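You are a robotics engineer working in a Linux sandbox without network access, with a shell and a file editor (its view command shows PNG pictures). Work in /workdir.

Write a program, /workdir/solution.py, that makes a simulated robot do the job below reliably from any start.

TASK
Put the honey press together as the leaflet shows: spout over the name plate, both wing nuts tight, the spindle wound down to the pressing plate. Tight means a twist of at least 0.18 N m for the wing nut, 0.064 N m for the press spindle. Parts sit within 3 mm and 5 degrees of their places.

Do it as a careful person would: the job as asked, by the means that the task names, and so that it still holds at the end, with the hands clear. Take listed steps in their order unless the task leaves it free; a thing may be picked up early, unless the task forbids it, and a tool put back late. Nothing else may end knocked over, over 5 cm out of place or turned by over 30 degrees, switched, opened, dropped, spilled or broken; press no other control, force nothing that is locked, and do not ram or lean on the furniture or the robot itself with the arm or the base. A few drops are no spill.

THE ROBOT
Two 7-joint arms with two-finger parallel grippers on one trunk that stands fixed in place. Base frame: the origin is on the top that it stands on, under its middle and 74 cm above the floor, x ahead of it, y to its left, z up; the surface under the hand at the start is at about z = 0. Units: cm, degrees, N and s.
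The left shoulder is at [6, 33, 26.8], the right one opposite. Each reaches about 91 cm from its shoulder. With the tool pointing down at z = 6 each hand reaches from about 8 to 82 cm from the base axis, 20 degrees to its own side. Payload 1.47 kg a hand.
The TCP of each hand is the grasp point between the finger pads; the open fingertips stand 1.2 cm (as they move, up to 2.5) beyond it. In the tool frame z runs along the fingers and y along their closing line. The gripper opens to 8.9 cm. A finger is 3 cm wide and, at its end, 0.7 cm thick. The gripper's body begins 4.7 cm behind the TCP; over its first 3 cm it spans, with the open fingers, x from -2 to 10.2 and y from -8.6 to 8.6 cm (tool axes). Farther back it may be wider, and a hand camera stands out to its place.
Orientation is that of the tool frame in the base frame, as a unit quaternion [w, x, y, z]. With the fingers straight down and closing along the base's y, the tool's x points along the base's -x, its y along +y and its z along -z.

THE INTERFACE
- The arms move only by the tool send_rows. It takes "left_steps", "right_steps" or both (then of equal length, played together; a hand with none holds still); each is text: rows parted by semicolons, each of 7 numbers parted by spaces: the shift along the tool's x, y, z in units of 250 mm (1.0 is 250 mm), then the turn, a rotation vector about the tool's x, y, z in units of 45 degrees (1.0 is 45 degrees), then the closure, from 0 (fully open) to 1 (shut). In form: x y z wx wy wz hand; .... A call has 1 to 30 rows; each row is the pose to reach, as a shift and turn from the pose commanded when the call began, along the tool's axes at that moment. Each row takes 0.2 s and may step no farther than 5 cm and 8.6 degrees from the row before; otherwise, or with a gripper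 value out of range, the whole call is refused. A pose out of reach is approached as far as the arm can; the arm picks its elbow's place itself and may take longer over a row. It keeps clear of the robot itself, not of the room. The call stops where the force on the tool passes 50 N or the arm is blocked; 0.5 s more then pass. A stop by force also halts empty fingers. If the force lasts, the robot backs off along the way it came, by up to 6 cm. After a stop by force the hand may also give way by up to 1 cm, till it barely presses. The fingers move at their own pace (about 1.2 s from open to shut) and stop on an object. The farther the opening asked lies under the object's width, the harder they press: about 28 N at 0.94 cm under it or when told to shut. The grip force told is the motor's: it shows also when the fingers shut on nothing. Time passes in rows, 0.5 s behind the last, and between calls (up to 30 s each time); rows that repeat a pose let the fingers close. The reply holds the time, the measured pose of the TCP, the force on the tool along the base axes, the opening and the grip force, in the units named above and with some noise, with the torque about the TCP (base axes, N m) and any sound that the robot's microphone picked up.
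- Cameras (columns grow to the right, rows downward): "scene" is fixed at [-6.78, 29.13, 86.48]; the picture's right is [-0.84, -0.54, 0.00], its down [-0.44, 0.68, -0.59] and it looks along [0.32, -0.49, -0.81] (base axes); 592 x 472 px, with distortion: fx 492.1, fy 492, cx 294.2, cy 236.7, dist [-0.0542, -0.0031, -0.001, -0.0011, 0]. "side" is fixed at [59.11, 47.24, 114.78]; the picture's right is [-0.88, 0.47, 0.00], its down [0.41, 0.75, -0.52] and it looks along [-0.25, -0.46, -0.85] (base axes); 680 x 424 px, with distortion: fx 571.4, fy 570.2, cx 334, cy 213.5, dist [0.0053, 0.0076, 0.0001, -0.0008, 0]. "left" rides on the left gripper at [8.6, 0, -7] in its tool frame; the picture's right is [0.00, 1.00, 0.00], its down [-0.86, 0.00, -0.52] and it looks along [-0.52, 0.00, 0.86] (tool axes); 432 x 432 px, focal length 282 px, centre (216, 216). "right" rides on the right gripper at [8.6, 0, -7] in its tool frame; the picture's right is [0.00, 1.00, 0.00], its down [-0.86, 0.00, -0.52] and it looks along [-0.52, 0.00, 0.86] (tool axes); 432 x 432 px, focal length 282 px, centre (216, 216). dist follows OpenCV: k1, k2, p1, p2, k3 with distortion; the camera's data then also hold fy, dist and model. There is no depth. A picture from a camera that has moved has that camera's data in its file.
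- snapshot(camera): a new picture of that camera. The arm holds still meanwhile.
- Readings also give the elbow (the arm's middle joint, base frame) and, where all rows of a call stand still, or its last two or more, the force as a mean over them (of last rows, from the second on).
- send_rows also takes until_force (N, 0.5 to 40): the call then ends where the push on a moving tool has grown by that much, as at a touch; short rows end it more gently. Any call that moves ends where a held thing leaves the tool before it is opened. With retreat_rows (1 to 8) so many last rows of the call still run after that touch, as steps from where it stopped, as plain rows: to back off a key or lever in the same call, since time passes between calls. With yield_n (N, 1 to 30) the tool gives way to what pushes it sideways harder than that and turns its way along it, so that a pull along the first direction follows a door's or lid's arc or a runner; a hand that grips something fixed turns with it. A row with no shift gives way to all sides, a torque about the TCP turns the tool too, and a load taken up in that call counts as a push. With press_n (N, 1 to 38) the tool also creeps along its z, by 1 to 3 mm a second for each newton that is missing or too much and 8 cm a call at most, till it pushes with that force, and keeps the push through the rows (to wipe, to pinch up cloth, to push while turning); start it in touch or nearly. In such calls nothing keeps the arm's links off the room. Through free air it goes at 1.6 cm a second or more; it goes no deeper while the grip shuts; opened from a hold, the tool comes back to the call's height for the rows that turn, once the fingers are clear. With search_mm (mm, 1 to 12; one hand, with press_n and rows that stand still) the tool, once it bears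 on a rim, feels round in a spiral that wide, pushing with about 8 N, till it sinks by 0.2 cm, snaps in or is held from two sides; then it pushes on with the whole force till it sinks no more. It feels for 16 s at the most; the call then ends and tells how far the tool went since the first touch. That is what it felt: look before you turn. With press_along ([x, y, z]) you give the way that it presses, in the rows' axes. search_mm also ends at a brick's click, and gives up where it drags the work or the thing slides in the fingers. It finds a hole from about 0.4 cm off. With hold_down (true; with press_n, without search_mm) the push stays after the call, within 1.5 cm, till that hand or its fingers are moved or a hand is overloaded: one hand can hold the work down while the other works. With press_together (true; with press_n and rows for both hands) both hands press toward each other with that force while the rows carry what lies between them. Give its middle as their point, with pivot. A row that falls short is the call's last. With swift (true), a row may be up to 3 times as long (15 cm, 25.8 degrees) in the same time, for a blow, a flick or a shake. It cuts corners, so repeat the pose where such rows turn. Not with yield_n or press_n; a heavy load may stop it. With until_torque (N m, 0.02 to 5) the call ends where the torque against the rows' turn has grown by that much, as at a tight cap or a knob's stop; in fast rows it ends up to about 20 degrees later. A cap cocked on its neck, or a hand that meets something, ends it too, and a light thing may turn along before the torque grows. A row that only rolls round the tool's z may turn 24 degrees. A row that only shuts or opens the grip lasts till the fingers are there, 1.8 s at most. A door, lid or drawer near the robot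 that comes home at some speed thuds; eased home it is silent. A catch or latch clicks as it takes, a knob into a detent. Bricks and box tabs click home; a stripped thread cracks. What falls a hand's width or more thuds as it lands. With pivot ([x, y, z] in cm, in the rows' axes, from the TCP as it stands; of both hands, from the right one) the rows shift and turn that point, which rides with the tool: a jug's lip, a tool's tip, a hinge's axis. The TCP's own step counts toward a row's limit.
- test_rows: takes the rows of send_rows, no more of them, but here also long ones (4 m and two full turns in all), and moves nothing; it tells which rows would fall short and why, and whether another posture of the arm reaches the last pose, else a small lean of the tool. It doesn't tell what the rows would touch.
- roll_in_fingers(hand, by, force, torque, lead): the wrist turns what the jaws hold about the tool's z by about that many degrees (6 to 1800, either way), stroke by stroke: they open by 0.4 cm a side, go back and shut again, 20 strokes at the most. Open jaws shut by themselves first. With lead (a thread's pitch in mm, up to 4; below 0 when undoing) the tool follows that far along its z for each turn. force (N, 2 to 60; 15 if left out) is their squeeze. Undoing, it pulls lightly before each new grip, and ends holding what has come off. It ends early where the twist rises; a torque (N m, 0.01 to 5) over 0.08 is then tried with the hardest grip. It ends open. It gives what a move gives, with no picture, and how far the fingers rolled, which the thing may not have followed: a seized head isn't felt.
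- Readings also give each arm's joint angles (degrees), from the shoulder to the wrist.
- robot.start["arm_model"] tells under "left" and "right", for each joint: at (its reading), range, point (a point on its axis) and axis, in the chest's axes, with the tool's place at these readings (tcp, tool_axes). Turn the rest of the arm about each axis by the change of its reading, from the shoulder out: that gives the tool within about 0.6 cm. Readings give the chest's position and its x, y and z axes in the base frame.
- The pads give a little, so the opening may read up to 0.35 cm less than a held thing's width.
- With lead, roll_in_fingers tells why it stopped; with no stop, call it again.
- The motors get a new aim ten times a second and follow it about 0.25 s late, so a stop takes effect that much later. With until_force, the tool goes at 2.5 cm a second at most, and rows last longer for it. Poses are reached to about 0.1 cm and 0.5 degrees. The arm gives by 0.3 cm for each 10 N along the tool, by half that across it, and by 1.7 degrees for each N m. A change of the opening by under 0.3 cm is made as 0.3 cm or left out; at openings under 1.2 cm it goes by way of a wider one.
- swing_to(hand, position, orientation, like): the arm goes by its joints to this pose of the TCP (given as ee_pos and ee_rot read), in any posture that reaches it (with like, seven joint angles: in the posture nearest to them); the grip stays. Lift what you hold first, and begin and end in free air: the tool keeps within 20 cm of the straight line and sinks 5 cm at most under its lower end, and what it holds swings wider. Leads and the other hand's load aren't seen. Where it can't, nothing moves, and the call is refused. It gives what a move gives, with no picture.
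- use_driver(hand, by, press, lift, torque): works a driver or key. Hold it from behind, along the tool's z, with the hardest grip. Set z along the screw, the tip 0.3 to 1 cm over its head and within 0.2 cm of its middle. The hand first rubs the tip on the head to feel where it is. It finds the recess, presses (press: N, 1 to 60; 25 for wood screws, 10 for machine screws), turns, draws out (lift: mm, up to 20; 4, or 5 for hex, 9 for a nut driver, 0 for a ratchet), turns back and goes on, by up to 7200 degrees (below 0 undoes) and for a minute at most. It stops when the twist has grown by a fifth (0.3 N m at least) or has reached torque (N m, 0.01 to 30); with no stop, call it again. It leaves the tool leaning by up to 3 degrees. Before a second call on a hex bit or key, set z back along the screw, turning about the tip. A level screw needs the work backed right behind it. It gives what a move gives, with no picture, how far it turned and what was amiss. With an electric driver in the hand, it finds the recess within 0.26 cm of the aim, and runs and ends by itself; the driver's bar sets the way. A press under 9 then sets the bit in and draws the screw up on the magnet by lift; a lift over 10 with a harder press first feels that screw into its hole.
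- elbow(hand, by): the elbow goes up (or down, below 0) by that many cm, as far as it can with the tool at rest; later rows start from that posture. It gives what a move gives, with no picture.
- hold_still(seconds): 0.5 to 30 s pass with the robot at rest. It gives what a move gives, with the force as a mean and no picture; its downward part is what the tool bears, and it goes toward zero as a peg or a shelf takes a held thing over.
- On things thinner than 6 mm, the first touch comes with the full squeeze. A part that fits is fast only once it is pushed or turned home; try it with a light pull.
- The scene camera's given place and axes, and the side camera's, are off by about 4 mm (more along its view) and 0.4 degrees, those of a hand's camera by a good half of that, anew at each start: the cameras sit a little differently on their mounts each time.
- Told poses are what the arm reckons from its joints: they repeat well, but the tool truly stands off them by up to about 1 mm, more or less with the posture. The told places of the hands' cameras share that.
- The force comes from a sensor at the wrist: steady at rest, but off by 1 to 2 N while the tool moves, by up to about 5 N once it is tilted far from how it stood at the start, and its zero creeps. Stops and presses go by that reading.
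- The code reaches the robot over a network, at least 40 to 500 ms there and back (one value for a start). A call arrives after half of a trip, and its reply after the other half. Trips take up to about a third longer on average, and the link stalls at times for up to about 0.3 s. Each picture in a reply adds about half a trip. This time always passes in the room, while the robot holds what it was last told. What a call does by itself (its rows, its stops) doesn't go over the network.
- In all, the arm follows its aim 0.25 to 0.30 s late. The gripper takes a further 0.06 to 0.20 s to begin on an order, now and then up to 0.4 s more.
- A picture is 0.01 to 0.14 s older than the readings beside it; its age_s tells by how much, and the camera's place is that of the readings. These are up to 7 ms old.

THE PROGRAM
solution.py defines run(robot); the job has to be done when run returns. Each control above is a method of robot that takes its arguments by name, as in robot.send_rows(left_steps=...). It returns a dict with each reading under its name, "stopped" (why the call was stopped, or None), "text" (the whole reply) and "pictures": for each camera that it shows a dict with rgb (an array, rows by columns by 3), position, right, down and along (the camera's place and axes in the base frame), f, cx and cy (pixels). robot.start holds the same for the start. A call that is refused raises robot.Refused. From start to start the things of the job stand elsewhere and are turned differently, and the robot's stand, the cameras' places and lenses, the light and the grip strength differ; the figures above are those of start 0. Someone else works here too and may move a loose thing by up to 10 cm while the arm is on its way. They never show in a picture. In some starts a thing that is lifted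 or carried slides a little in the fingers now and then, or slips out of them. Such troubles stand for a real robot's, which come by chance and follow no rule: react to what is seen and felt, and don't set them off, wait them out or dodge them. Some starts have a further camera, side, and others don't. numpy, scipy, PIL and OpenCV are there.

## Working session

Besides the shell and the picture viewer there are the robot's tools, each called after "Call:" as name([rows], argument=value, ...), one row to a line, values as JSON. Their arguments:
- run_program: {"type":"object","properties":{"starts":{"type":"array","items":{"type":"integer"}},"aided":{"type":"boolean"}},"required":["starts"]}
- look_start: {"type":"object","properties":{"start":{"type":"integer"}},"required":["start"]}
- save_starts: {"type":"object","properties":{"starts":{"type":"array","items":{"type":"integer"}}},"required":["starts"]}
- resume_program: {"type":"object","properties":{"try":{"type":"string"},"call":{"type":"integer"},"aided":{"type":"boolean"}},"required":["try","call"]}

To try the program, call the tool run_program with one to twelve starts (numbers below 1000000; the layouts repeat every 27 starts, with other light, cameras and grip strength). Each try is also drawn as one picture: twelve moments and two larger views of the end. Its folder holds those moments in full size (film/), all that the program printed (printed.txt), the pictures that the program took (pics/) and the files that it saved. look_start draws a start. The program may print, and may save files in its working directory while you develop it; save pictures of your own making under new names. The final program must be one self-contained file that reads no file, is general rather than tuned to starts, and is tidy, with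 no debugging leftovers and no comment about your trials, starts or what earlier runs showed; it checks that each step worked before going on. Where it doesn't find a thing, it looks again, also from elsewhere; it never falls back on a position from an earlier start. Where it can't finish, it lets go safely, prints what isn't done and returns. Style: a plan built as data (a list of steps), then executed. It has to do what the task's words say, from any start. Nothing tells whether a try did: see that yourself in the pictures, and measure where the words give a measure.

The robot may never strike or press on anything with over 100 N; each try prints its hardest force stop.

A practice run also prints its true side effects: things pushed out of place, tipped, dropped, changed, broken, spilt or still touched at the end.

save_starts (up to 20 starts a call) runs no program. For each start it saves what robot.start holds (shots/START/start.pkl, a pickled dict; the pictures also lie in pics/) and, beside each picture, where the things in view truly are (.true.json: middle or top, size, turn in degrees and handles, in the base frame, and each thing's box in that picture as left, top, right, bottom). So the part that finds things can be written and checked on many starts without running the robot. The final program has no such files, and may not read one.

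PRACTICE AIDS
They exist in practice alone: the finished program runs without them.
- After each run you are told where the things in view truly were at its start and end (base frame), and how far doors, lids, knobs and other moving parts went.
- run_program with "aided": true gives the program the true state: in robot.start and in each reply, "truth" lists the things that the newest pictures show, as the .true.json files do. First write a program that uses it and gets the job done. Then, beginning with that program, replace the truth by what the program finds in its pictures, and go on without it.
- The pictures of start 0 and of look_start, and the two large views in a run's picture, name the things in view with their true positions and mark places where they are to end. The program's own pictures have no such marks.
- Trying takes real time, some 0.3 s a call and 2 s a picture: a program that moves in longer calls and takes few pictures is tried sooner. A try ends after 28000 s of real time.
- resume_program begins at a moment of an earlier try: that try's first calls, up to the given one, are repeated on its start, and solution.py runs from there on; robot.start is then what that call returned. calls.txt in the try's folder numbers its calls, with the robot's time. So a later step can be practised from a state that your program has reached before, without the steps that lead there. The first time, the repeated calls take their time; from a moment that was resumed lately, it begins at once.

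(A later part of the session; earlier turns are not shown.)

View /workdir/tmp/a.png

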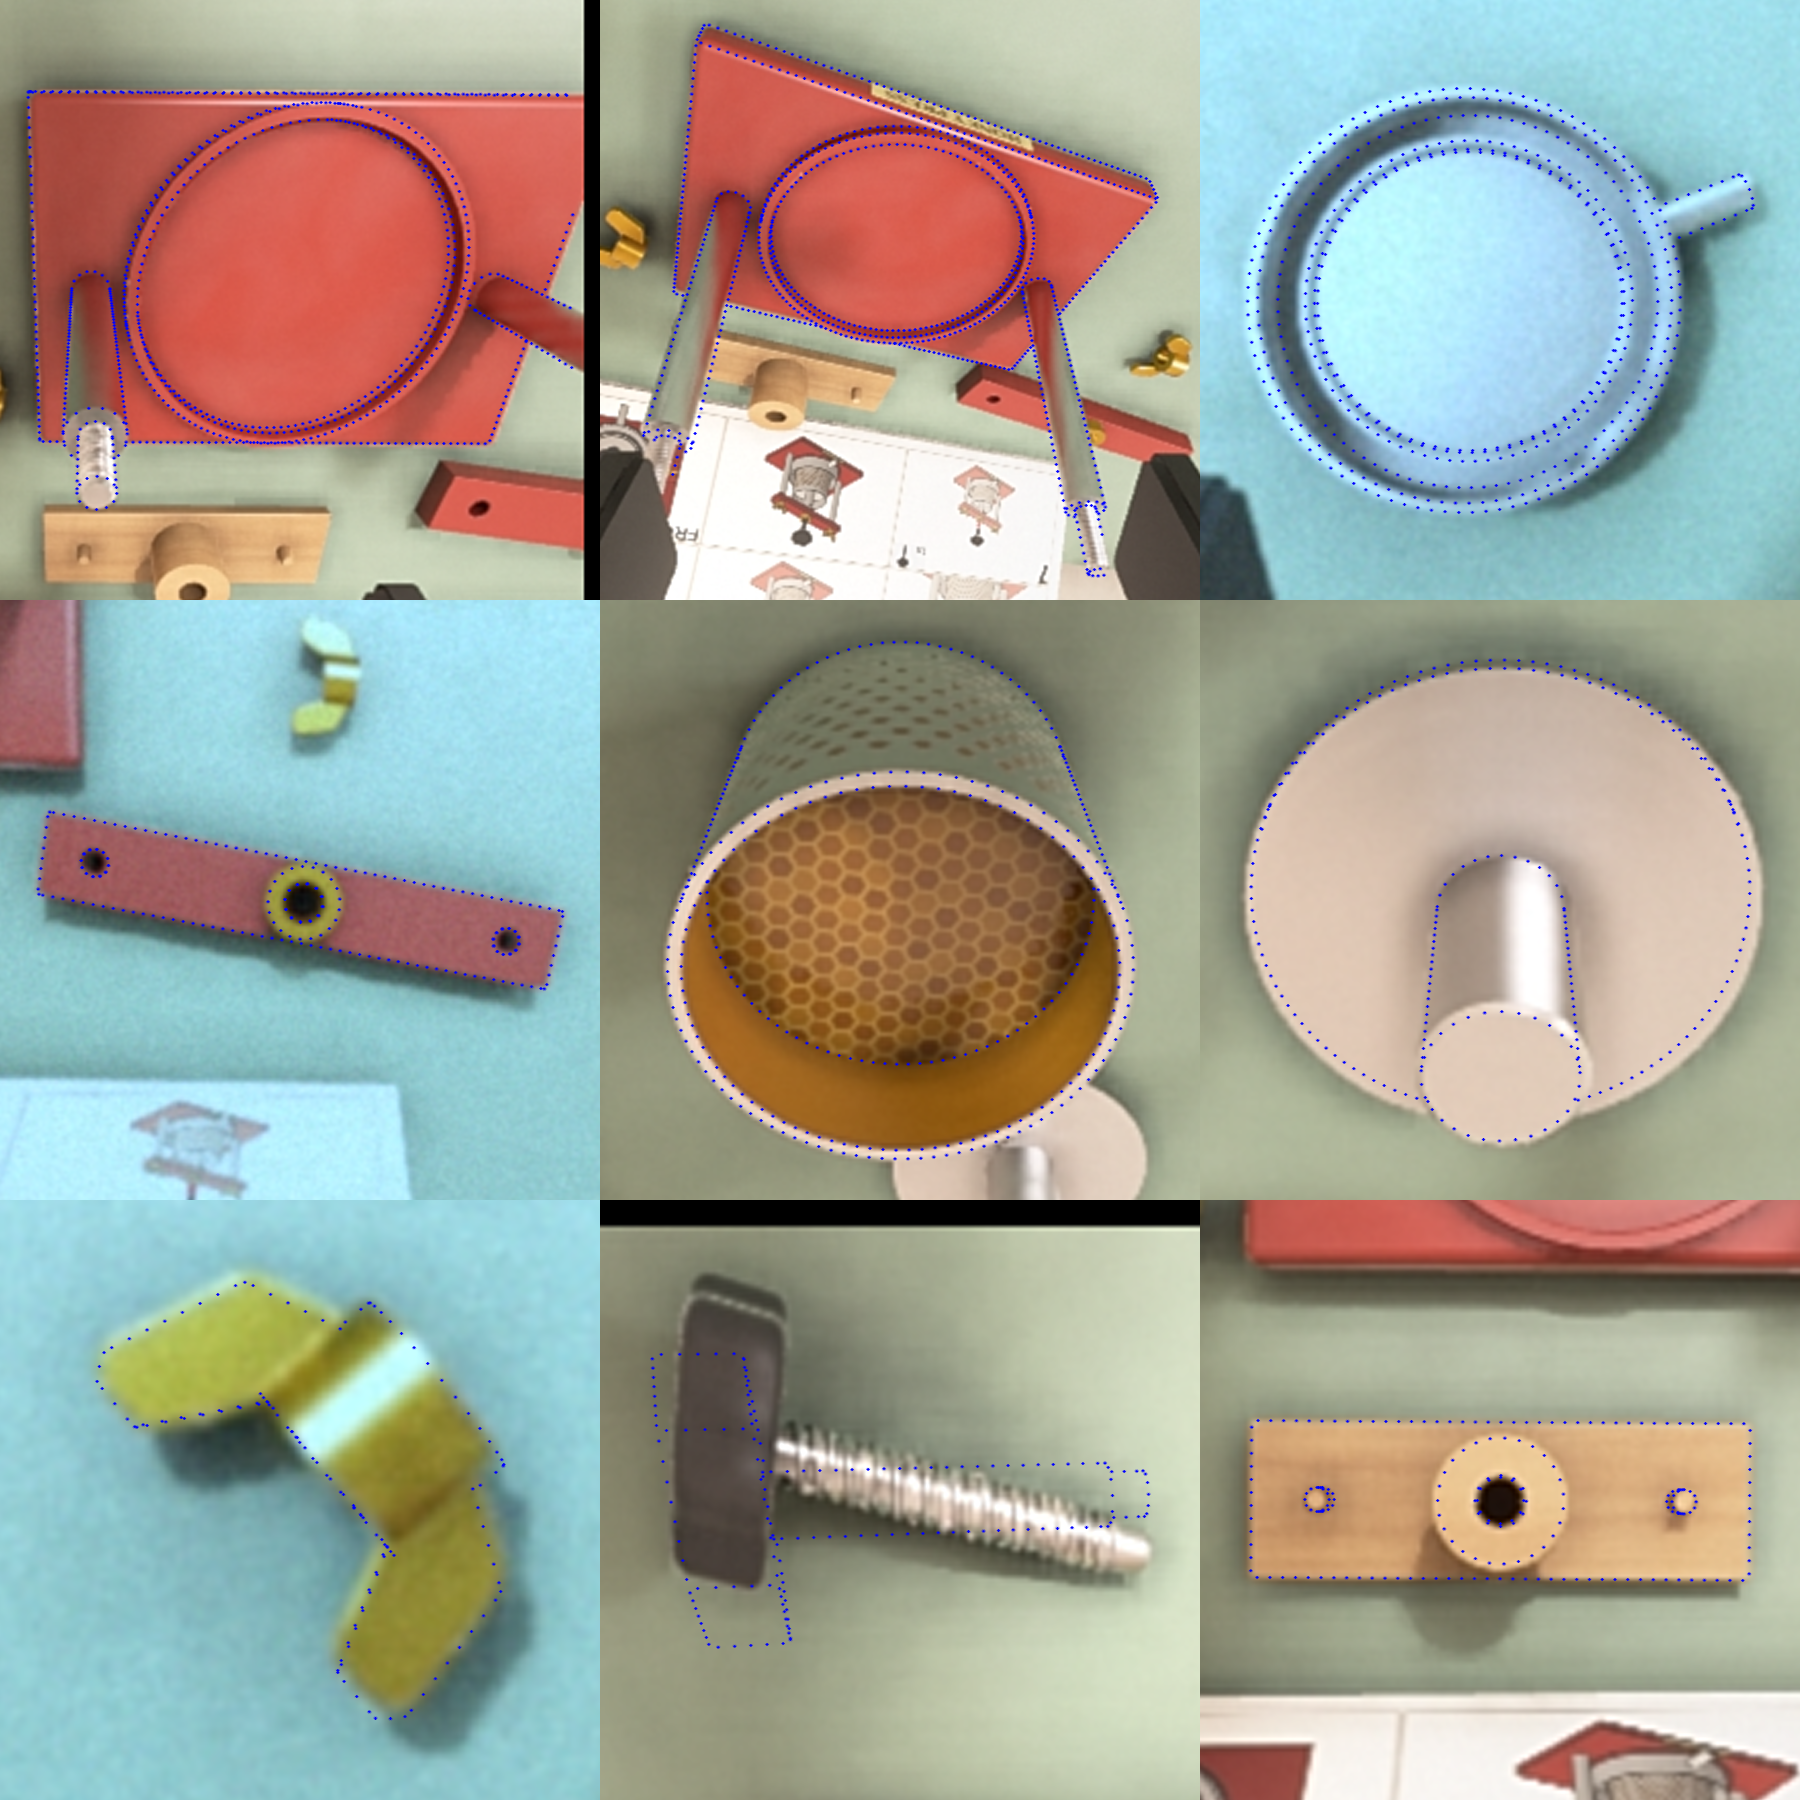

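```bash
cd /workdir && ls -la . src dev tools runs && wc -l src/*.py dev/*.py tools/*.py
```

```text
.:
total 52
drwxr-xr-x 10 agent agent 4096 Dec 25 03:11 .
drwxr-xr-x 22 root  root  4096 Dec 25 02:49 ..
drwxr-xr-x  2 agent agent 4096 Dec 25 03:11 dev
drwxr-xr-x  2 agent agent 4096 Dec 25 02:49 pics
drwxr-xr-x  5 agent agent 4096 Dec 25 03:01 runs
drwxr-xr-x 29 agent agent 4096 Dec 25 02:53 shots
-rw-r--r--  1 agent agent 6440 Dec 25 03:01 solution.py
drwxr-xr-x  2 agent agent 4096 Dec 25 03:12 src
drwxr-xr-x  3 agent agent 4096 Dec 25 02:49 start0
drwxr-xr-x  2 agent agent 4096 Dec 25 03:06 tmp
drwxr-xr-x  2 agent agent 4096 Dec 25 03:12 tools

dev:
total 32
drwxr-xr-x  2 agent agent 4096 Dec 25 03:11 .
drwxr-xr-x 10 agent agent 4096 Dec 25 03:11 ..
-rw-r--r--  1 agent agent 2513 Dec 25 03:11 aid.py
-rw-r--r--  1 agent agent 3530 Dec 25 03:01 base0.py
-rw-r--r--  1 agent agent  637 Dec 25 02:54 ex1.py
-rw-r--r--  1 agent agent 2008 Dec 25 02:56 ex2.py
-rw-r--r--  1 agent agent 2910 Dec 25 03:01 ex3.py
-rw-r--r--  1 agent agent 2352 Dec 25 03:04 kin0.py

runs:
total 20
drwxr-xr-x  5 agent agent 4096 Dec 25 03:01 .
drwxr-xr-x 10 agent agent 4096 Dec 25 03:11 ..
drwxr-xr-x  4 agent agent 4096 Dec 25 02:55 003_start0
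drwxr-xr-x  4 agent agent 4096 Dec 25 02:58 004_start0
drwxr-xr-x  4 agent agent 4096 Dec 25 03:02 005_start0

src:
total 48
drwxr-xr-x  2 agent agent  4096 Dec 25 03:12 .
drwxr-xr-x 10 agent agent  4096 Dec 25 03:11 ..
-rw-r--r--  1 agent agent  6922 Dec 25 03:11 10_geom.py
-rw-r--r--  1 agent agent  1821 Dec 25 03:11 20_parts.py
-rw-r--r--  1 agent agent 14880 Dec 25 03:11 30_kin.py
-rw-r--r--  1 agent agent  6515 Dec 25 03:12 40_vision.py
-rw-r--r--  1 agent agent  3855 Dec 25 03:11 50_arm.py

tools:
total 24
drwxr-xr-x  2 agent agent 4096 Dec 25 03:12 .
drwxr-xr-x 10 agent agent 4096 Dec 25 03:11 ..
-rw-r--r--  1 agent agent 1492 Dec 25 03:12 dv.py
-rw-r--r--  1 agent agent  982 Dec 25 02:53 mont.py
-rw-r--r--  1 agent agent  314 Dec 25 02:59 pk.py
-rw-r--r--  1 agent agent  532 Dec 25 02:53 summ.py
  179 src/10_geom.py
   36 src/20_parts.py
  289 src/30_kin.py
  131 src/40_vision.py
   86 src/50_arm.py
   35 dev/aid.py
   72 dev/base0.py
   18 dev/ex1.py
   44 dev/ex2.py
   49 dev/ex3.py
   43 dev/kin0.py
   29 tools/dv.py
   16 tools/mont.py
    6 tools/pk.py
   10 tools/summ.py
 1043 total
```

```bash
cd /workdir && cat src/10_geom.py src/20_parts.py
```

```text
"""Assembles the honey press as its leaflet shows.

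The hand cameras find the parts, whose models are fitted to the edges in the pictures. A model
of the arms chooses grips and postures that keep clear of the room. The job is the list PLAN at
the end of this file; every step is checked by a look, or by the twist felt, before the next.
Lengths are in cm, angles in degrees, poses are 4 x 4 matrices in the base frame.
"""
import itertools
import math
from dataclasses import dataclass, field

import cv2
import numpy as np
from scipy import ndimage
from scipy.sparse.csgraph import dijkstra
from scipy.spatial.transform import Rotation


class Setback(Exception):
    """A step did not work out this time and may be tried again."""


# ---------------------------------------------------------------------------- poses

def pose(position=(0, 0, 0), axes=None):
    T = np.eye(4)
    T[:3, 3] = position
    if axes is not None:
        T[:3, :3] = axes
    return T


def shift(x=0.0, y=0.0, z=0.0):
    return pose((x, y, z))


def turn(axis, angle):
    return pose(axes=Rotation.from_euler(axis, angle, degrees=True).as_matrix())


def nudge(v):
    """The pose given by a shift v[:3] and a rotation vector v[3:6]."""
    return pose(v[:3], cv2.Rodrigues(np.radians(np.array(v[3:6], float)))[0])


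def inverse(T):
    return pose(-T[:3, :3].T @ T[:3, 3], T[:3, :3].T)


def apply(T, points):
    return points @ T[:3, :3].T + T[:3, 3]


def difference(A, B):
    """The shift and rotation vector that lead from A to B, along A's axes."""
    D = inverse(A) @ B
    return np.r_[D[:3, 3], Rotation.from_matrix(D[:3, :3]).as_rotvec(degrees=True)]


def apart(A, B):
    """Distance and angle between two poses."""
    v = difference(A, B)
    return np.linalg.norm(v[:3]), np.linalg.norm(v[3:])


def heading(T):
    """The direction of a pose's x axis, seen from above."""
    return math.degrees(math.atan2(T[1, 0], T[0, 0]))


def lean(T):
    """The angle between a pose's z axis and the vertical."""
    return math.degrees(math.acos(np.clip(T[2, 2], -1, 1)))


def wrap(angle, period=360):
    return (angle + period / 2) % period - period / 2


def unit(v):
    return v / np.maximum(np.linalg.norm(v, axis=-1, keepdims=True), 1e-9)


def standing(x, y, z=0.0, yaw=0.0):
    return shift(x, y, z) @ turn('z', yaw)


DOWN = turn('y', 180)


# ---------------------------------------------------------------------------- solids

class Solid:
    """A convex prism or a tube along its own z. It serves for clearance, sight and edges."""

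    def __init__(self, span, outline=None, radius=None, bore=0.0, at=None):
        self.span, self.radius, self.bore = span, radius, bore
        self.at = np.eye(4) if at is None else at
        self.outline = None if outline is None else np.array(outline, float)
        self.normals = np.array([[0, 0, -1.0], [0, 0, 1.0]])
        self.offsets = np.array([-span[0], span[1]], float)
        if outline is not None:
            side = np.roll(self.outline, -1, 0) - self.outline
            out = unit(np.c_[side[:, 1], -side[:, 0]])
            out *= np.sign(np.sum(out * (self.outline - self.outline.mean(0)), 1))[:, None]
            self.normals = np.r_[self.normals, np.c_[out, np.zeros(len(out))]]
            self.offsets = np.r_[self.offsets, np.sum(out * self.outline, 1)]

    def placed(self, T):
        return Solid(self.span, self.outline, self.radius, self.bore, T @ self.at)

    def distance(self, points):
        """Signed distance of points from the surface; never too large."""
        local = (points - self.at[:3, 3]) @ self.at[:3, :3]
        along = np.maximum(self.span[0] - local[..., 2], local[..., 2] - self.span[1])
        if self.outline is None:
            across = np.hypot(local[..., 0], local[..., 1])
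            across = np.maximum(across - self.radius, self.bore - across if self.bore else -np.inf)
        else:
            across = (local @ self.normals[2:].T - self.offsets[2:]).max(-1)
        return np.hypot(np.maximum(along, 0), np.maximum(across, 0)) + np.minimum(np.maximum(along, across), 0)

    def hides(self, eye, points):
        """Which of the points the solid hides from the eye."""
        back = inverse(self.at)
        eye = apply(back, eye)
        ray = apply(back, points) - eye
        slope = ray @ self.normals.T
        t = (self.offsets - 0.01 - self.normals @ eye) / np.where(np.abs(slope) < 1e-9, 1e-9, slope)
        enter = np.where(slope <= -1e-9, t, 0).max(1)
        leave = np.where(slope > -1e-9, t, 1).min(1)
        hollow = 0
        if self.outline is None:
            a, b = np.sum(ray[:, :2] ** 2, 1) + 1e-12, ray[:, :2] @ eye[:2]

            def chord(radius):
                half = np.sqrt(np.maximum(b * b - a * (eye[:2] @ eye[:2] - radius ** 2), 0))
                return np.maximum(enter, (-b - half) / a), np.minimum(leave, (half - b) / a)

            enter, leave = chord(self.radius - 0.02)
            if self.bore:
                first, last = chord(self.bore + 0.02)
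                hollow = np.maximum(last - first, 0)
        return (leave - enter - hollow) * np.linalg.norm(ray, axis=1) > 0.01

    def edges(self, eye, step):
        """Points on the edges and on the contour seen from the eye, and their tangents."""
        lines, points, tangents = [], [], []
        if self.outline is None:
            for radius, z in itertools.product({self.radius, self.bore} - {0}, self.span):
                a = np.linspace(0, 2 * np.pi, max(12, int(2 * np.pi * radius / step)), endpoint=False)
                points.append(np.c_[radius * np.cos(a), radius * np.sin(a), np.full(len(a), z)])
                tangents.append(np.c_[-np.sin(a), np.cos(a), 0 * a])
            ex, ey, _ = apply(inverse(self.at), eye)
            if math.hypot(ex, ey) > self.radius:
                for side in (-1, 1):
                    a = math.atan2(ey, ex) + side * math.acos(self.radius / math.hypot(ex, ey))
                    lines.append([(self.radius * math.cos(a), self.radius * math.sin(a), z) for z in self.span])
        else:
            for a, b in zip(self.outline, np.roll(self.outline, -1, 0)):
                lines += [[(*a, z), (*b, z)] for z in self.span] + [[(*a, z) for z in self.span]]
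        for a, b in np.array(lines, float).reshape(-1, 2, 3):
            count = int(np.linalg.norm(b - a) / step + 0.5)
            points.append(a + (b - a) * ((np.arange(count) + 0.5) / max(count, 1))[:, None])
            tangents.append(np.tile(unit(b - a), (count, 1)))
        return apply(self.at, np.concatenate(points)), np.concatenate(tangents) @ self.at[:3, :3].T


def box(xs, ys, zs, at=None):
    return Solid(zs, [(xs[0], ys[0]), (xs[1], ys[0]), (xs[1], ys[1]), (xs[0], ys[1])], at=at)


def tube(radius, span, bore=0.0, at=None):
    return Solid(span, radius=radius, bore=bore, at=at)


def placed(solids, T):
    return [solid.placed(T) for solid in solids]


# ---------------------------------------------------------------------------- the parts
# Each part has its origin in the middle of its underside, with z up as it ends up in the press.

POST = 7.8            # from the middle of the frame to each post
BASE_TOP = 1.5
SHOULDER = 13.6       # where the cross bar rests on the posts
STUD_TOP = 16.0
PAN_FLOOR = 0.25
COMB_TOP = 5.2
BAR_TOP = 1.4
BUSH_TOP = 2.4
PLATE_TOP = 4.8
SPINDLE_TOP = 9.2
KNOB_BOTTOM = 7.6
WING = [(0.8, 0.3), (1.7, 0.7), (2.0, 2.0), (1.85, 2.2), (1.35, 2.2), (0.8, 1.2)]
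KNOB = [(2.5 * math.cos(a), 2.5 * math.sin(a)) for a in np.radians(np.arange(0, 360, 60))]

SHAPES = {
    'frame': [box((-6.75, 6.75), (-10, 10), (0, BASE_TOP)), tube(6.5, (BASE_TOP, 2.0), 6.0)]
    + [tube(radius, span, at=shift(y=y)) for y in (-POST, POST)
       for radius, span in ((0.75, (BASE_TOP, SHOULDER)), (0.4, (SHOULDER, STUD_TOP)))],
    'pan': [tube(5.8, (0, 3), 5.55), tube(5.55, (0, PAN_FLOOR)), tube(4.7, (PAN_FLOOR, 0.8), 4.45),
            tube(0.55, (5.8, 8.8), at=shift(z=1.0) @ turn('y', 90))],
    'basket': [tube(4.3, (0, 8), 4.05), tube(4.05, (0, COMB_TOP))],
    'plate': [tube(3.9, (0, 0.4)), tube(1.0, (0.4, PLATE_TOP))],
    'bar': [box((-9.7, 9.7), (-1.5, 1.5), (0, BAR_TOP)), tube(1.3, (BAR_TOP, BUSH_TOP), 0.7)]
    + [tube(0.5, (BAR_TOP - 0.01, BAR_TOP), at=shift(x)) for x in (-POST, POST)],
    'nut': [tube(0.9, (0, 1.2), 0.48)]
    + [Solid((-0.17, 0.17), WING, at=turn('z', a) @ turn('x', 90)) for a in (0, 180)],
    'spindle': [Solid((KNOB_BOTTOM, SPINDLE_TOP), KNOB), tube(0.58, (0.8, KNOB_BOTTOM)), tube(0.42, (0, 0.8))],
    'rest': [box((-7, 7), (-2.2, 2.2), (0, 0.8)), tube(1.6, (0.8, 4), 0.65)]
    + [tube(0.33, (0.8, 1.8), at=shift(x)) for x in (-5, 5)],
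    'leaflet': [box((0, 32), (-21, 21), (-1, 0), at=turn('y', -55))],
}
```

```bash
cd /workdir && cat src/30_kin.py
```

```text
# ---------------------------------------------------------------------------- model of the arms

LINKS = np.array([[0, 0, 0], [0, 0, 0], [0, 0, 29.3], [5.25, 0, 0], [-7.75, 0, 34.25], [0, 0, 0],
                  [-7.6, 0, 9.7], [0, 0, 14.98]])
CAMERA = shift(8.585, 0, -7.008) @ turn('y', -31.13) @ turn('z', 90)
WIDEST = 8.88
# link, one end, other end, radius: of the right arm; the left one is its mirror image
CAPSULES = [(0, (0, -1.5, 0), (0, 5, 0), 5.3),
            (1, (0, 8, 0), (0, 8, 12), 4.8), (1, (0, 5, 12.5), (0, 0, 12.5), 5.0), (1, (0, 0, 16), (0, 0, 19), 4.7),
            (2, (0, 0, -7), (4, 0, -2), 4.7), (2, (5.25, 1, 0), (5.25, -5, 0), 4.9),
            (3, (0, -7.5, 0), (-7.75, -7.5, 9), 4.3), (3, (-7.75, -4, 9.5), (-7.75, 0, 9.5), 4.6),
            (3, (-7.75, 0, 13), (-7.75, 0, 18), 4.3),
            (4, (0, -1, -14), (0, -6, -7), 3.7), (4, (0, -6.3, -3.5), (0, -6.3, 0), 3.7),
            (5, (0, -3, 0), (0, 1.5, 0), 4.2), (5, (-4, 0, 0), (-7.6, 0, -1), 4.2), (5, (-7.6, 0, 2), (-7.6, 0, 9), 4.1)]
MAST = [((0, 0, 0), (0, 0, 5), 5.0), ((7, 0, 8), (-11, 0, 10), 3.5), ((0.5, 0, 10), (-16.5, 0, 70), 2.4),
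        ((-15, 0, 76), (-11, 0, 83), 7.0)]
# margins to the room: of the links, the hand's body and the fingers; and to the robot itself
LINK_MARGIN, HAND_MARGIN, FINGER_MARGIN, SELF_MARGIN = 1.8, 0.7, 0.08, 1.0


def beads(a, b, radius, gap=3.5):
    """Spheres (x, y, z, radius) that fill a capsule."""
    count = 1 + math.ceil(math.dist(a, b) / gap)
    return np.c_[np.linspace(a, b, count), np.full(count, radius)]


def fingertip(opening):
    """How far the fingertips stand beyond the TCP."""
    return math.sqrt(5.5 ** 2 - (opening / 2 - 0.89) ** 2) - 3.0


def finger_spheres(opening):
    y, z = opening / 2, fingertip(opening)
    side = [(x, y + 0.35, z - back, 0.35) for x in np.linspace(-1.2, 1.2, 5) for back in (0.35, 0.95)]
    side += [(x, y + 0.6, z - back, 0.6) for x in (-0.95, 0, 0.95) for back in (1.5, 2.5, 3.5)]
    return np.array([(x, s * y, z, r) for x, y, z, r in side for s in (-1, 1)])


def hand_spheres(opening):
    y, z = opening / 2, fingertip(opening)
    a = math.radians(40.2) - math.asin((y - 0.89) / 5.5)
    knuckle = (3.5 + 4.4 * math.cos(a) - 2.4 * math.sin(a), -9.1 + 4.4 * math.sin(a) + 2.4 * math.cos(a))
    side = [(0, y + 1.3, z - 5, 1.4), (0, (y + 1.3 + knuckle[0]) / 2, (z - 5 + knuckle[1]) / 2, 1.4),
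            (0, *knuckle, 1.3), (0, 1.2, -6.7, 2.1), (0, 3.6, -6.7, 2.1), (1.3, 4.7, -5.5, 0.8),
            (-1.3, 4.7, -5.5, 0.8), (0, 2.7, -9.5, 2.9), (0, 1.2, -12.5, 3.9), (0, 4.8, -16.5, 1.3)]
    middle = [(8.7, 0, -8.3, 2.8), (5.3, 0, -11, 1.4), (-4, 0, -10, 2.6), (-4, 0, -13, 2.6), (0, 0, -9, 3.0)]
    return np.array([(x, s * y, z, r) for x, y, z, r in side for s in (-1, 1)] + middle)


def hand_solids(opening):
    """What of the hand gets in the way of its camera."""
    y, z = opening / 2, fingertip(opening)
    return [box((-1.6, 1.6), sorted((s * (y - 0.08), s * (y + thick))), span) for s in (-1, 1)
            for thick, span in ((0.85, (z - 1, z + 0.1)), (1.35, (z - 4.3, z - 0.7)), (4.5, (-8, z - 4)))]


def carried(frames, spheres):
    """The spheres' middles for each of many poses."""
    return spheres[:, :3] @ frames[:, :3, :3].transpose(0, 2, 1) + frames[:, None, :3, 3]


def room_gap(middles, radii, solids):
    """For each set of spheres, its least distance from the solids."""
    gap = np.full(len(middles), np.inf)
    low, high = middles.min(1), middles.max(1)
    bound = np.linalg.norm(high - low, axis=1) / 2 + radii.max() + 4
    for solid in solids:
        near = solid.distance((low + high) / 2) < bound
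        gap[near] = np.minimum(gap[near], (solid.distance(middles[near]) - radii).min(1))
    return gap


def sphere_gap(middles, radii, others, other_radii):
    square = np.sum(middles ** 2, -1)[..., None] + np.sum(others ** 2, -1)[..., None, :] \
        - 2 * middles @ np.swapaxes(others, -1, -2)
    return (np.sqrt(np.maximum(square, 0)) - radii[:, None] - other_radii).min((1, 2))


@dataclass
class Room:
    """What an arm must keep clear of: solids, the robot's other parts, and its own load's size."""
    solids: list
    robot: np.ndarray
    openings: tuple
    load: np.ndarray = field(default_factory=lambda: np.zeros((0, 4)))

    def __post_init__(self):
        self.hand = np.concatenate([hand_spheres(w) for w in self.openings])
        self.fingers = np.concatenate([finger_spheres(w) for w in self.openings])

    def hand_gap(self, tools):
        """Clearance of the hand and its load at many tool poses."""
        body = np.r_[self.hand, self.load]
        middles = carried(tools, body)
        fingers = room_gap(carried(tools, self.fingers), self.fingers[:, 3] + FINGER_MARGIN, self.solids[1:])
        table = room_gap(carried(tools, self.fingers), self.fingers[:, 3] + FINGER_MARGIN, self.solids[:1])
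        return np.min([room_gap(middles, body[:, 3] + HAND_MARGIN, self.solids), 4 * fingers,
                       np.where(table < 0, table, np.inf),
                       sphere_gap(middles, body[:, 3] + SELF_MARGIN, self.robot[:, :3], self.robot[:, 3])], 0)


class Chain:
    """Kinematics and shape of one arm. Its methods take many postures at once."""

    def __init__(self, model, chest):
        self.shoulder = np.array(model['point'][0]) + chest
        mirror = math.copysign(1, model['axis'][0][2])
        self.signs = np.array([mirror, 1, mirror, 1, mirror, 1, mirror])
        self.limits = np.array(model['range'], float).T
        self.spheres = [np.concatenate([beads(a, b, r) for k, a, b, r in CAPSULES if k == link]) * [1, mirror, 1, 1]
                        for link in range(6)]
        x, y, z = self.shoulder
        self.column = np.r_[beads((x, y, 2), (x, y, z - 5), 4.8), [(x, y, -1, 6.6)]]
        self.starts = self.random_postures(40)

    def random_postures(self, count):
        return np.random.default_rng(1).uniform([-110, -70, -90, 50, -150, 10, -170],
                                                [130, 50, 90, 150, 150, 130, 170], (count, 7))

    def frames(self, q):
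        """The frames of the seven links and of the tool."""
        angles = np.radians(np.atleast_2d(q) * self.signs)
        T = np.tile(pose(self.shoulder), (len(angles), 1, 1))
        frames = np.empty((len(angles), 8, 4, 4))
        for k, (c, s) in enumerate(zip(np.cos(angles).T[:, :, None], np.sin(angles).T[:, :, None])):
            T[:, :3, 3] += T[:, :3, :3] @ LINKS[k]
            i, j = (2, 0) if k % 2 else (0, 1)
            T[:, :3, i], T[:, :3, j] = c * T[:, :3, i] + s * T[:, :3, j], c * T[:, :3, j] - s * T[:, :3, i]
            frames[:, k] = T
        frames[:, 7] = T @ (pose(LINKS[7]) @ turn('z', 180))
        return frames

    def track(self, q, goals, rounds, damping=1e-4):
        """Goes to the goals with the least joint motion, as the robot does. Gives the miss too."""
        for k in range(rounds + 1):
            frames = self.frames(q)
            tool = frames[:, 7]
            spin = Rotation.from_matrix(goals[:, :3, :3] @ tool[:, :3, :3].transpose(0, 2, 1)).as_rotvec()
            error = np.c_[(goals[:, :3, 3] - tool[:, :3, 3]) / 20, spin]
            if k == rounds:
                return q, 20 * np.linalg.norm(error, axis=1)
            axes = np.stack([frames[:, j, :3, 2 - j % 2] for j in range(7)], 1) * self.signs[:, None]
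            J = np.concatenate([np.cross(axes, tool[:, None, :3, 3] - frames[:, :7, :3, 3]) / 20, axes], 2)
            step = (J @ np.linalg.solve(J.transpose(0, 2, 1) @ J + damping * np.eye(6), error[..., None]))[..., 0]
            q = q + np.degrees(step / np.maximum(1, np.abs(step).max(1, keepdims=True) / 0.6))

    def body(self, q, opening):
        """All spheres of the arm in one posture."""
        frames = self.frames(q)[0]
        groups = list(zip(frames, self.spheres)) + [(frames[7], hand_spheres(opening)),
                                                    (frames[7], finger_spheres(opening)[::5])]
        return np.concatenate([np.c_[apply(T, s[:, :3]), s[:, 3]] for T, s in groups])

    def clearance(self, q, room):
        """By how much each posture keeps its margins; below 0 it does not."""
        frames = self.frames(q)
        links = [(carried(frames[:, k], s), s[:, 3]) for k, s in enumerate(self.spheres)]
        hand = np.r_[room.hand, room.load, room.fingers[::6]]
        links.append((carried(frames[:, 7], hand), hand[:, 3]))

        def group(*which):
            return np.concatenate([links[k][0] for k in which], 1), np.concatenate([links[k][1] for k in which])

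        arm, radii = group(1, 2, 3, 4, 5)
        gaps = [room.hand_gap(frames[:, 7]), room_gap(arm, radii + LINK_MARGIN, room.solids),
                sphere_gap(arm, radii + SELF_MARGIN, room.robot[:, :3], room.robot[:, 3]),
                sphere_gap(*group(3, 4, 5, 6), self.column[:, :3], self.column[:, 3] + SELF_MARGIN),
                sphere_gap(*group(4, 5, 6), *group(0, 1)) - SELF_MARGIN,
                sphere_gap(*group(6), *group(2, 3)) - SELF_MARGIN,
                np.minimum(q - self.limits[0] - 8, self.limits[1] - 8 - q).min(1) / 8,
                (q[:, 3] - 35) / 8]
        return np.min(gaps, 0)

    def follow(self, q, tools, room):
        """Runs each posture along its row of tool poses; gives the last posture and least clearance."""
        q, gap = q.copy(), np.full(len(q), np.inf)
        for k in range(tools.shape[1]):
            alive = np.flatnonzero(gap > -1)
            if not len(alive):
                break
            q[alive], miss = self.track(q[alive], tools[alive, k], 2)
            gap[alive] = np.minimum(gap[alive], np.where(miss < 0.1, self.clearance(q[alive], room), -9))
        return q, gap

    def way(self, start, goal, room, tilt=180):
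        """Postures between which the joints may move in straight lines from start to goal."""
        ends = np.array([start, goal])
        end_gaps = np.minimum(self.clearance(ends, room), 1.0) - 0.15
        pointing = self.frames(ends)[:, 7, :3, 2]
        upright = np.cos(min(np.pi, np.arccos(np.clip(-pointing[:, 2].max(), -1, 1)) + np.radians(tilt)))

        def free(q):
            away = np.abs(q[:, None] - ends).max(2)
            need = np.minimum(end_gaps + np.maximum(away - 6, 0) / 15, 1.0).min(1)
            return (self.clearance(q, room) >= need) & (-self.frames(q)[:, 7, 2, 2] >= upright)

        def line(a, b):
            return np.linspace(a, b, 2 + int(np.max(np.abs(b - a) * [2, 2, 2, 2, 1, 1, 0.6]) / 5))

        if free(line(start, goal)).all():
            return [goal]
        rng = np.random.default_rng(2)
        for spread in (1.0, 2.0):
            nodes = start + (goal - start) * rng.uniform(-0.2, 1.2, (500, 1)).clip(0, 1) \
                + rng.normal(0, spread, (500, 7)) * rng.uniform(4, 20, (500, 1))
            nodes = np.r_[ends, nodes[free(nodes)][:160]]
            lengths = np.linalg.norm((nodes[:, None] - nodes) * [1, 1, 1, 1, 0.7, 0.7, 0.4], axis=2) + 15
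            checked = set()
            for _ in range(500):
                cost, before = dijkstra(lengths, indices=0, return_predecessors=True)
                if not np.isfinite(cost[1]):
                    break
                path = [1]
                while path[0]:
                    path.insert(0, before[path[0]])
                for a, b in zip(path, path[1:]):
                    if (a, b) not in checked and not free(line(nodes[a], nodes[b])).all():
                        lengths[a, b] = lengths[b, a] = 0
                        break
                    checked.add((a, b))
                else:
                    return list(nodes[path[1:]])
        return None


def sampled(corners, step=2.5, angle=12):
    """Tool poses along many routes, each given by its corner poses."""
    corners = np.array(corners)
    tools = [corners[:, 0]]
    for A, B in zip(corners.transpose(1, 0, 2, 3), corners.transpose(1, 0, 2, 3)[1:]):
        move = B[:, :3, 3] - A[:, :3, 3]
        spin = Rotation.from_matrix(A[:, :3, :3].transpose(0, 2, 1) @ B[:, :3, :3]).as_rotvec(degrees=True)
        count = max(1, math.ceil(max(np.linalg.norm(move, axis=1).max() / step,
                                     np.linalg.norm(spin, axis=1).max() / angle)))
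        for t in np.arange(1, count + 1) / count:
            T = A.copy()
            T[:, :3, 3] += t * move
            T[:, :3, :3] = A[:, :3, :3] @ Rotation.from_rotvec(t * spin, degrees=True).as_matrix()
            tools.append(T)
    return np.stack(tools, 1)


@dataclass
class Route:
    """Tool poses to pass in straight lines, and the posture found for the first of them."""
    corners: list
    cost: float = 0.0
    grip: object = None
    posture: np.ndarray = None
    straight: bool = False


def solve(chain, now, routes, room, loaded=None, most=24):
    """The routes that the arm can run, best first. The room 'loaded' holds for the way there."""
    if not routes:
        return []
    loaded = loaded or room
    tools = sampled([route.corners for route in routes])
    gap = room.hand_gap(tools.reshape(-1, 4, 4)).reshape(len(routes), -1).min(1)
    gap = np.minimum(gap, loaded.hand_gap(tools[:, 0]))
    order = [k for k in np.argsort([r.cost for r in routes] - np.minimum(gap, 1.5), kind='stable') if gap[k] >= 0]
    found = []
    for first in range(0, len(order), most):
        chosen = np.array(order[first:first + most])
        seeds = np.r_[[now], chain.starts]
        which = np.repeat(chosen, len(seeds))
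        q, _ = chain.track(np.tile(seeds, (len(chosen), 1)), tools[which, 0], 14, 1e-2)
        q, miss = chain.track(wrap(q), tools[which, 0], 2)
        good = (miss < 0.05) & np.all((q > chain.limits[0]) & (q < chain.limits[1]), 1)
        q, which = q[good], which[good]
        here = chain.frames(now)[0, 7]
        direct, way_gap = chain.follow(np.tile(now, (len(chosen), 1)),
                                       sampled([[here, T] for T in tools[chosen, 0]])[:, 1:], loaded)
        good = way_gap >= min(0.3, chain.clearance(now[None], loaded)[0] - 0.1)
        straight = np.r_[np.zeros(len(q), bool), np.ones(good.sum(), bool)]
        q, which = np.r_[q, direct[good]], np.r_[which, chosen[good]]
        _, gaps = chain.follow(q, tools[which], room)
        costs = np.array([routes[k].cost for k in which]) + 3 * np.exp(-np.maximum(gaps, 0)) + 0.5 * ~straight \
            + np.abs(q - now) @ [1, 1, 1, 1, 1, 1, 0.3] / 250 + np.maximum(np.abs(q[:, 6]) - 135, 0) / 30
        for k in chosen:
            options = np.flatnonzero((which == k) & (gaps >= 0))
            if len(options):
                best = options[np.argmin(costs[options])]
                found.append(Route(routes[k].corners, costs[best], routes[k].grip, q[best], straight[best]))
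        if found:
            break
    return sorted(found, key=lambda route: route.cost)
```

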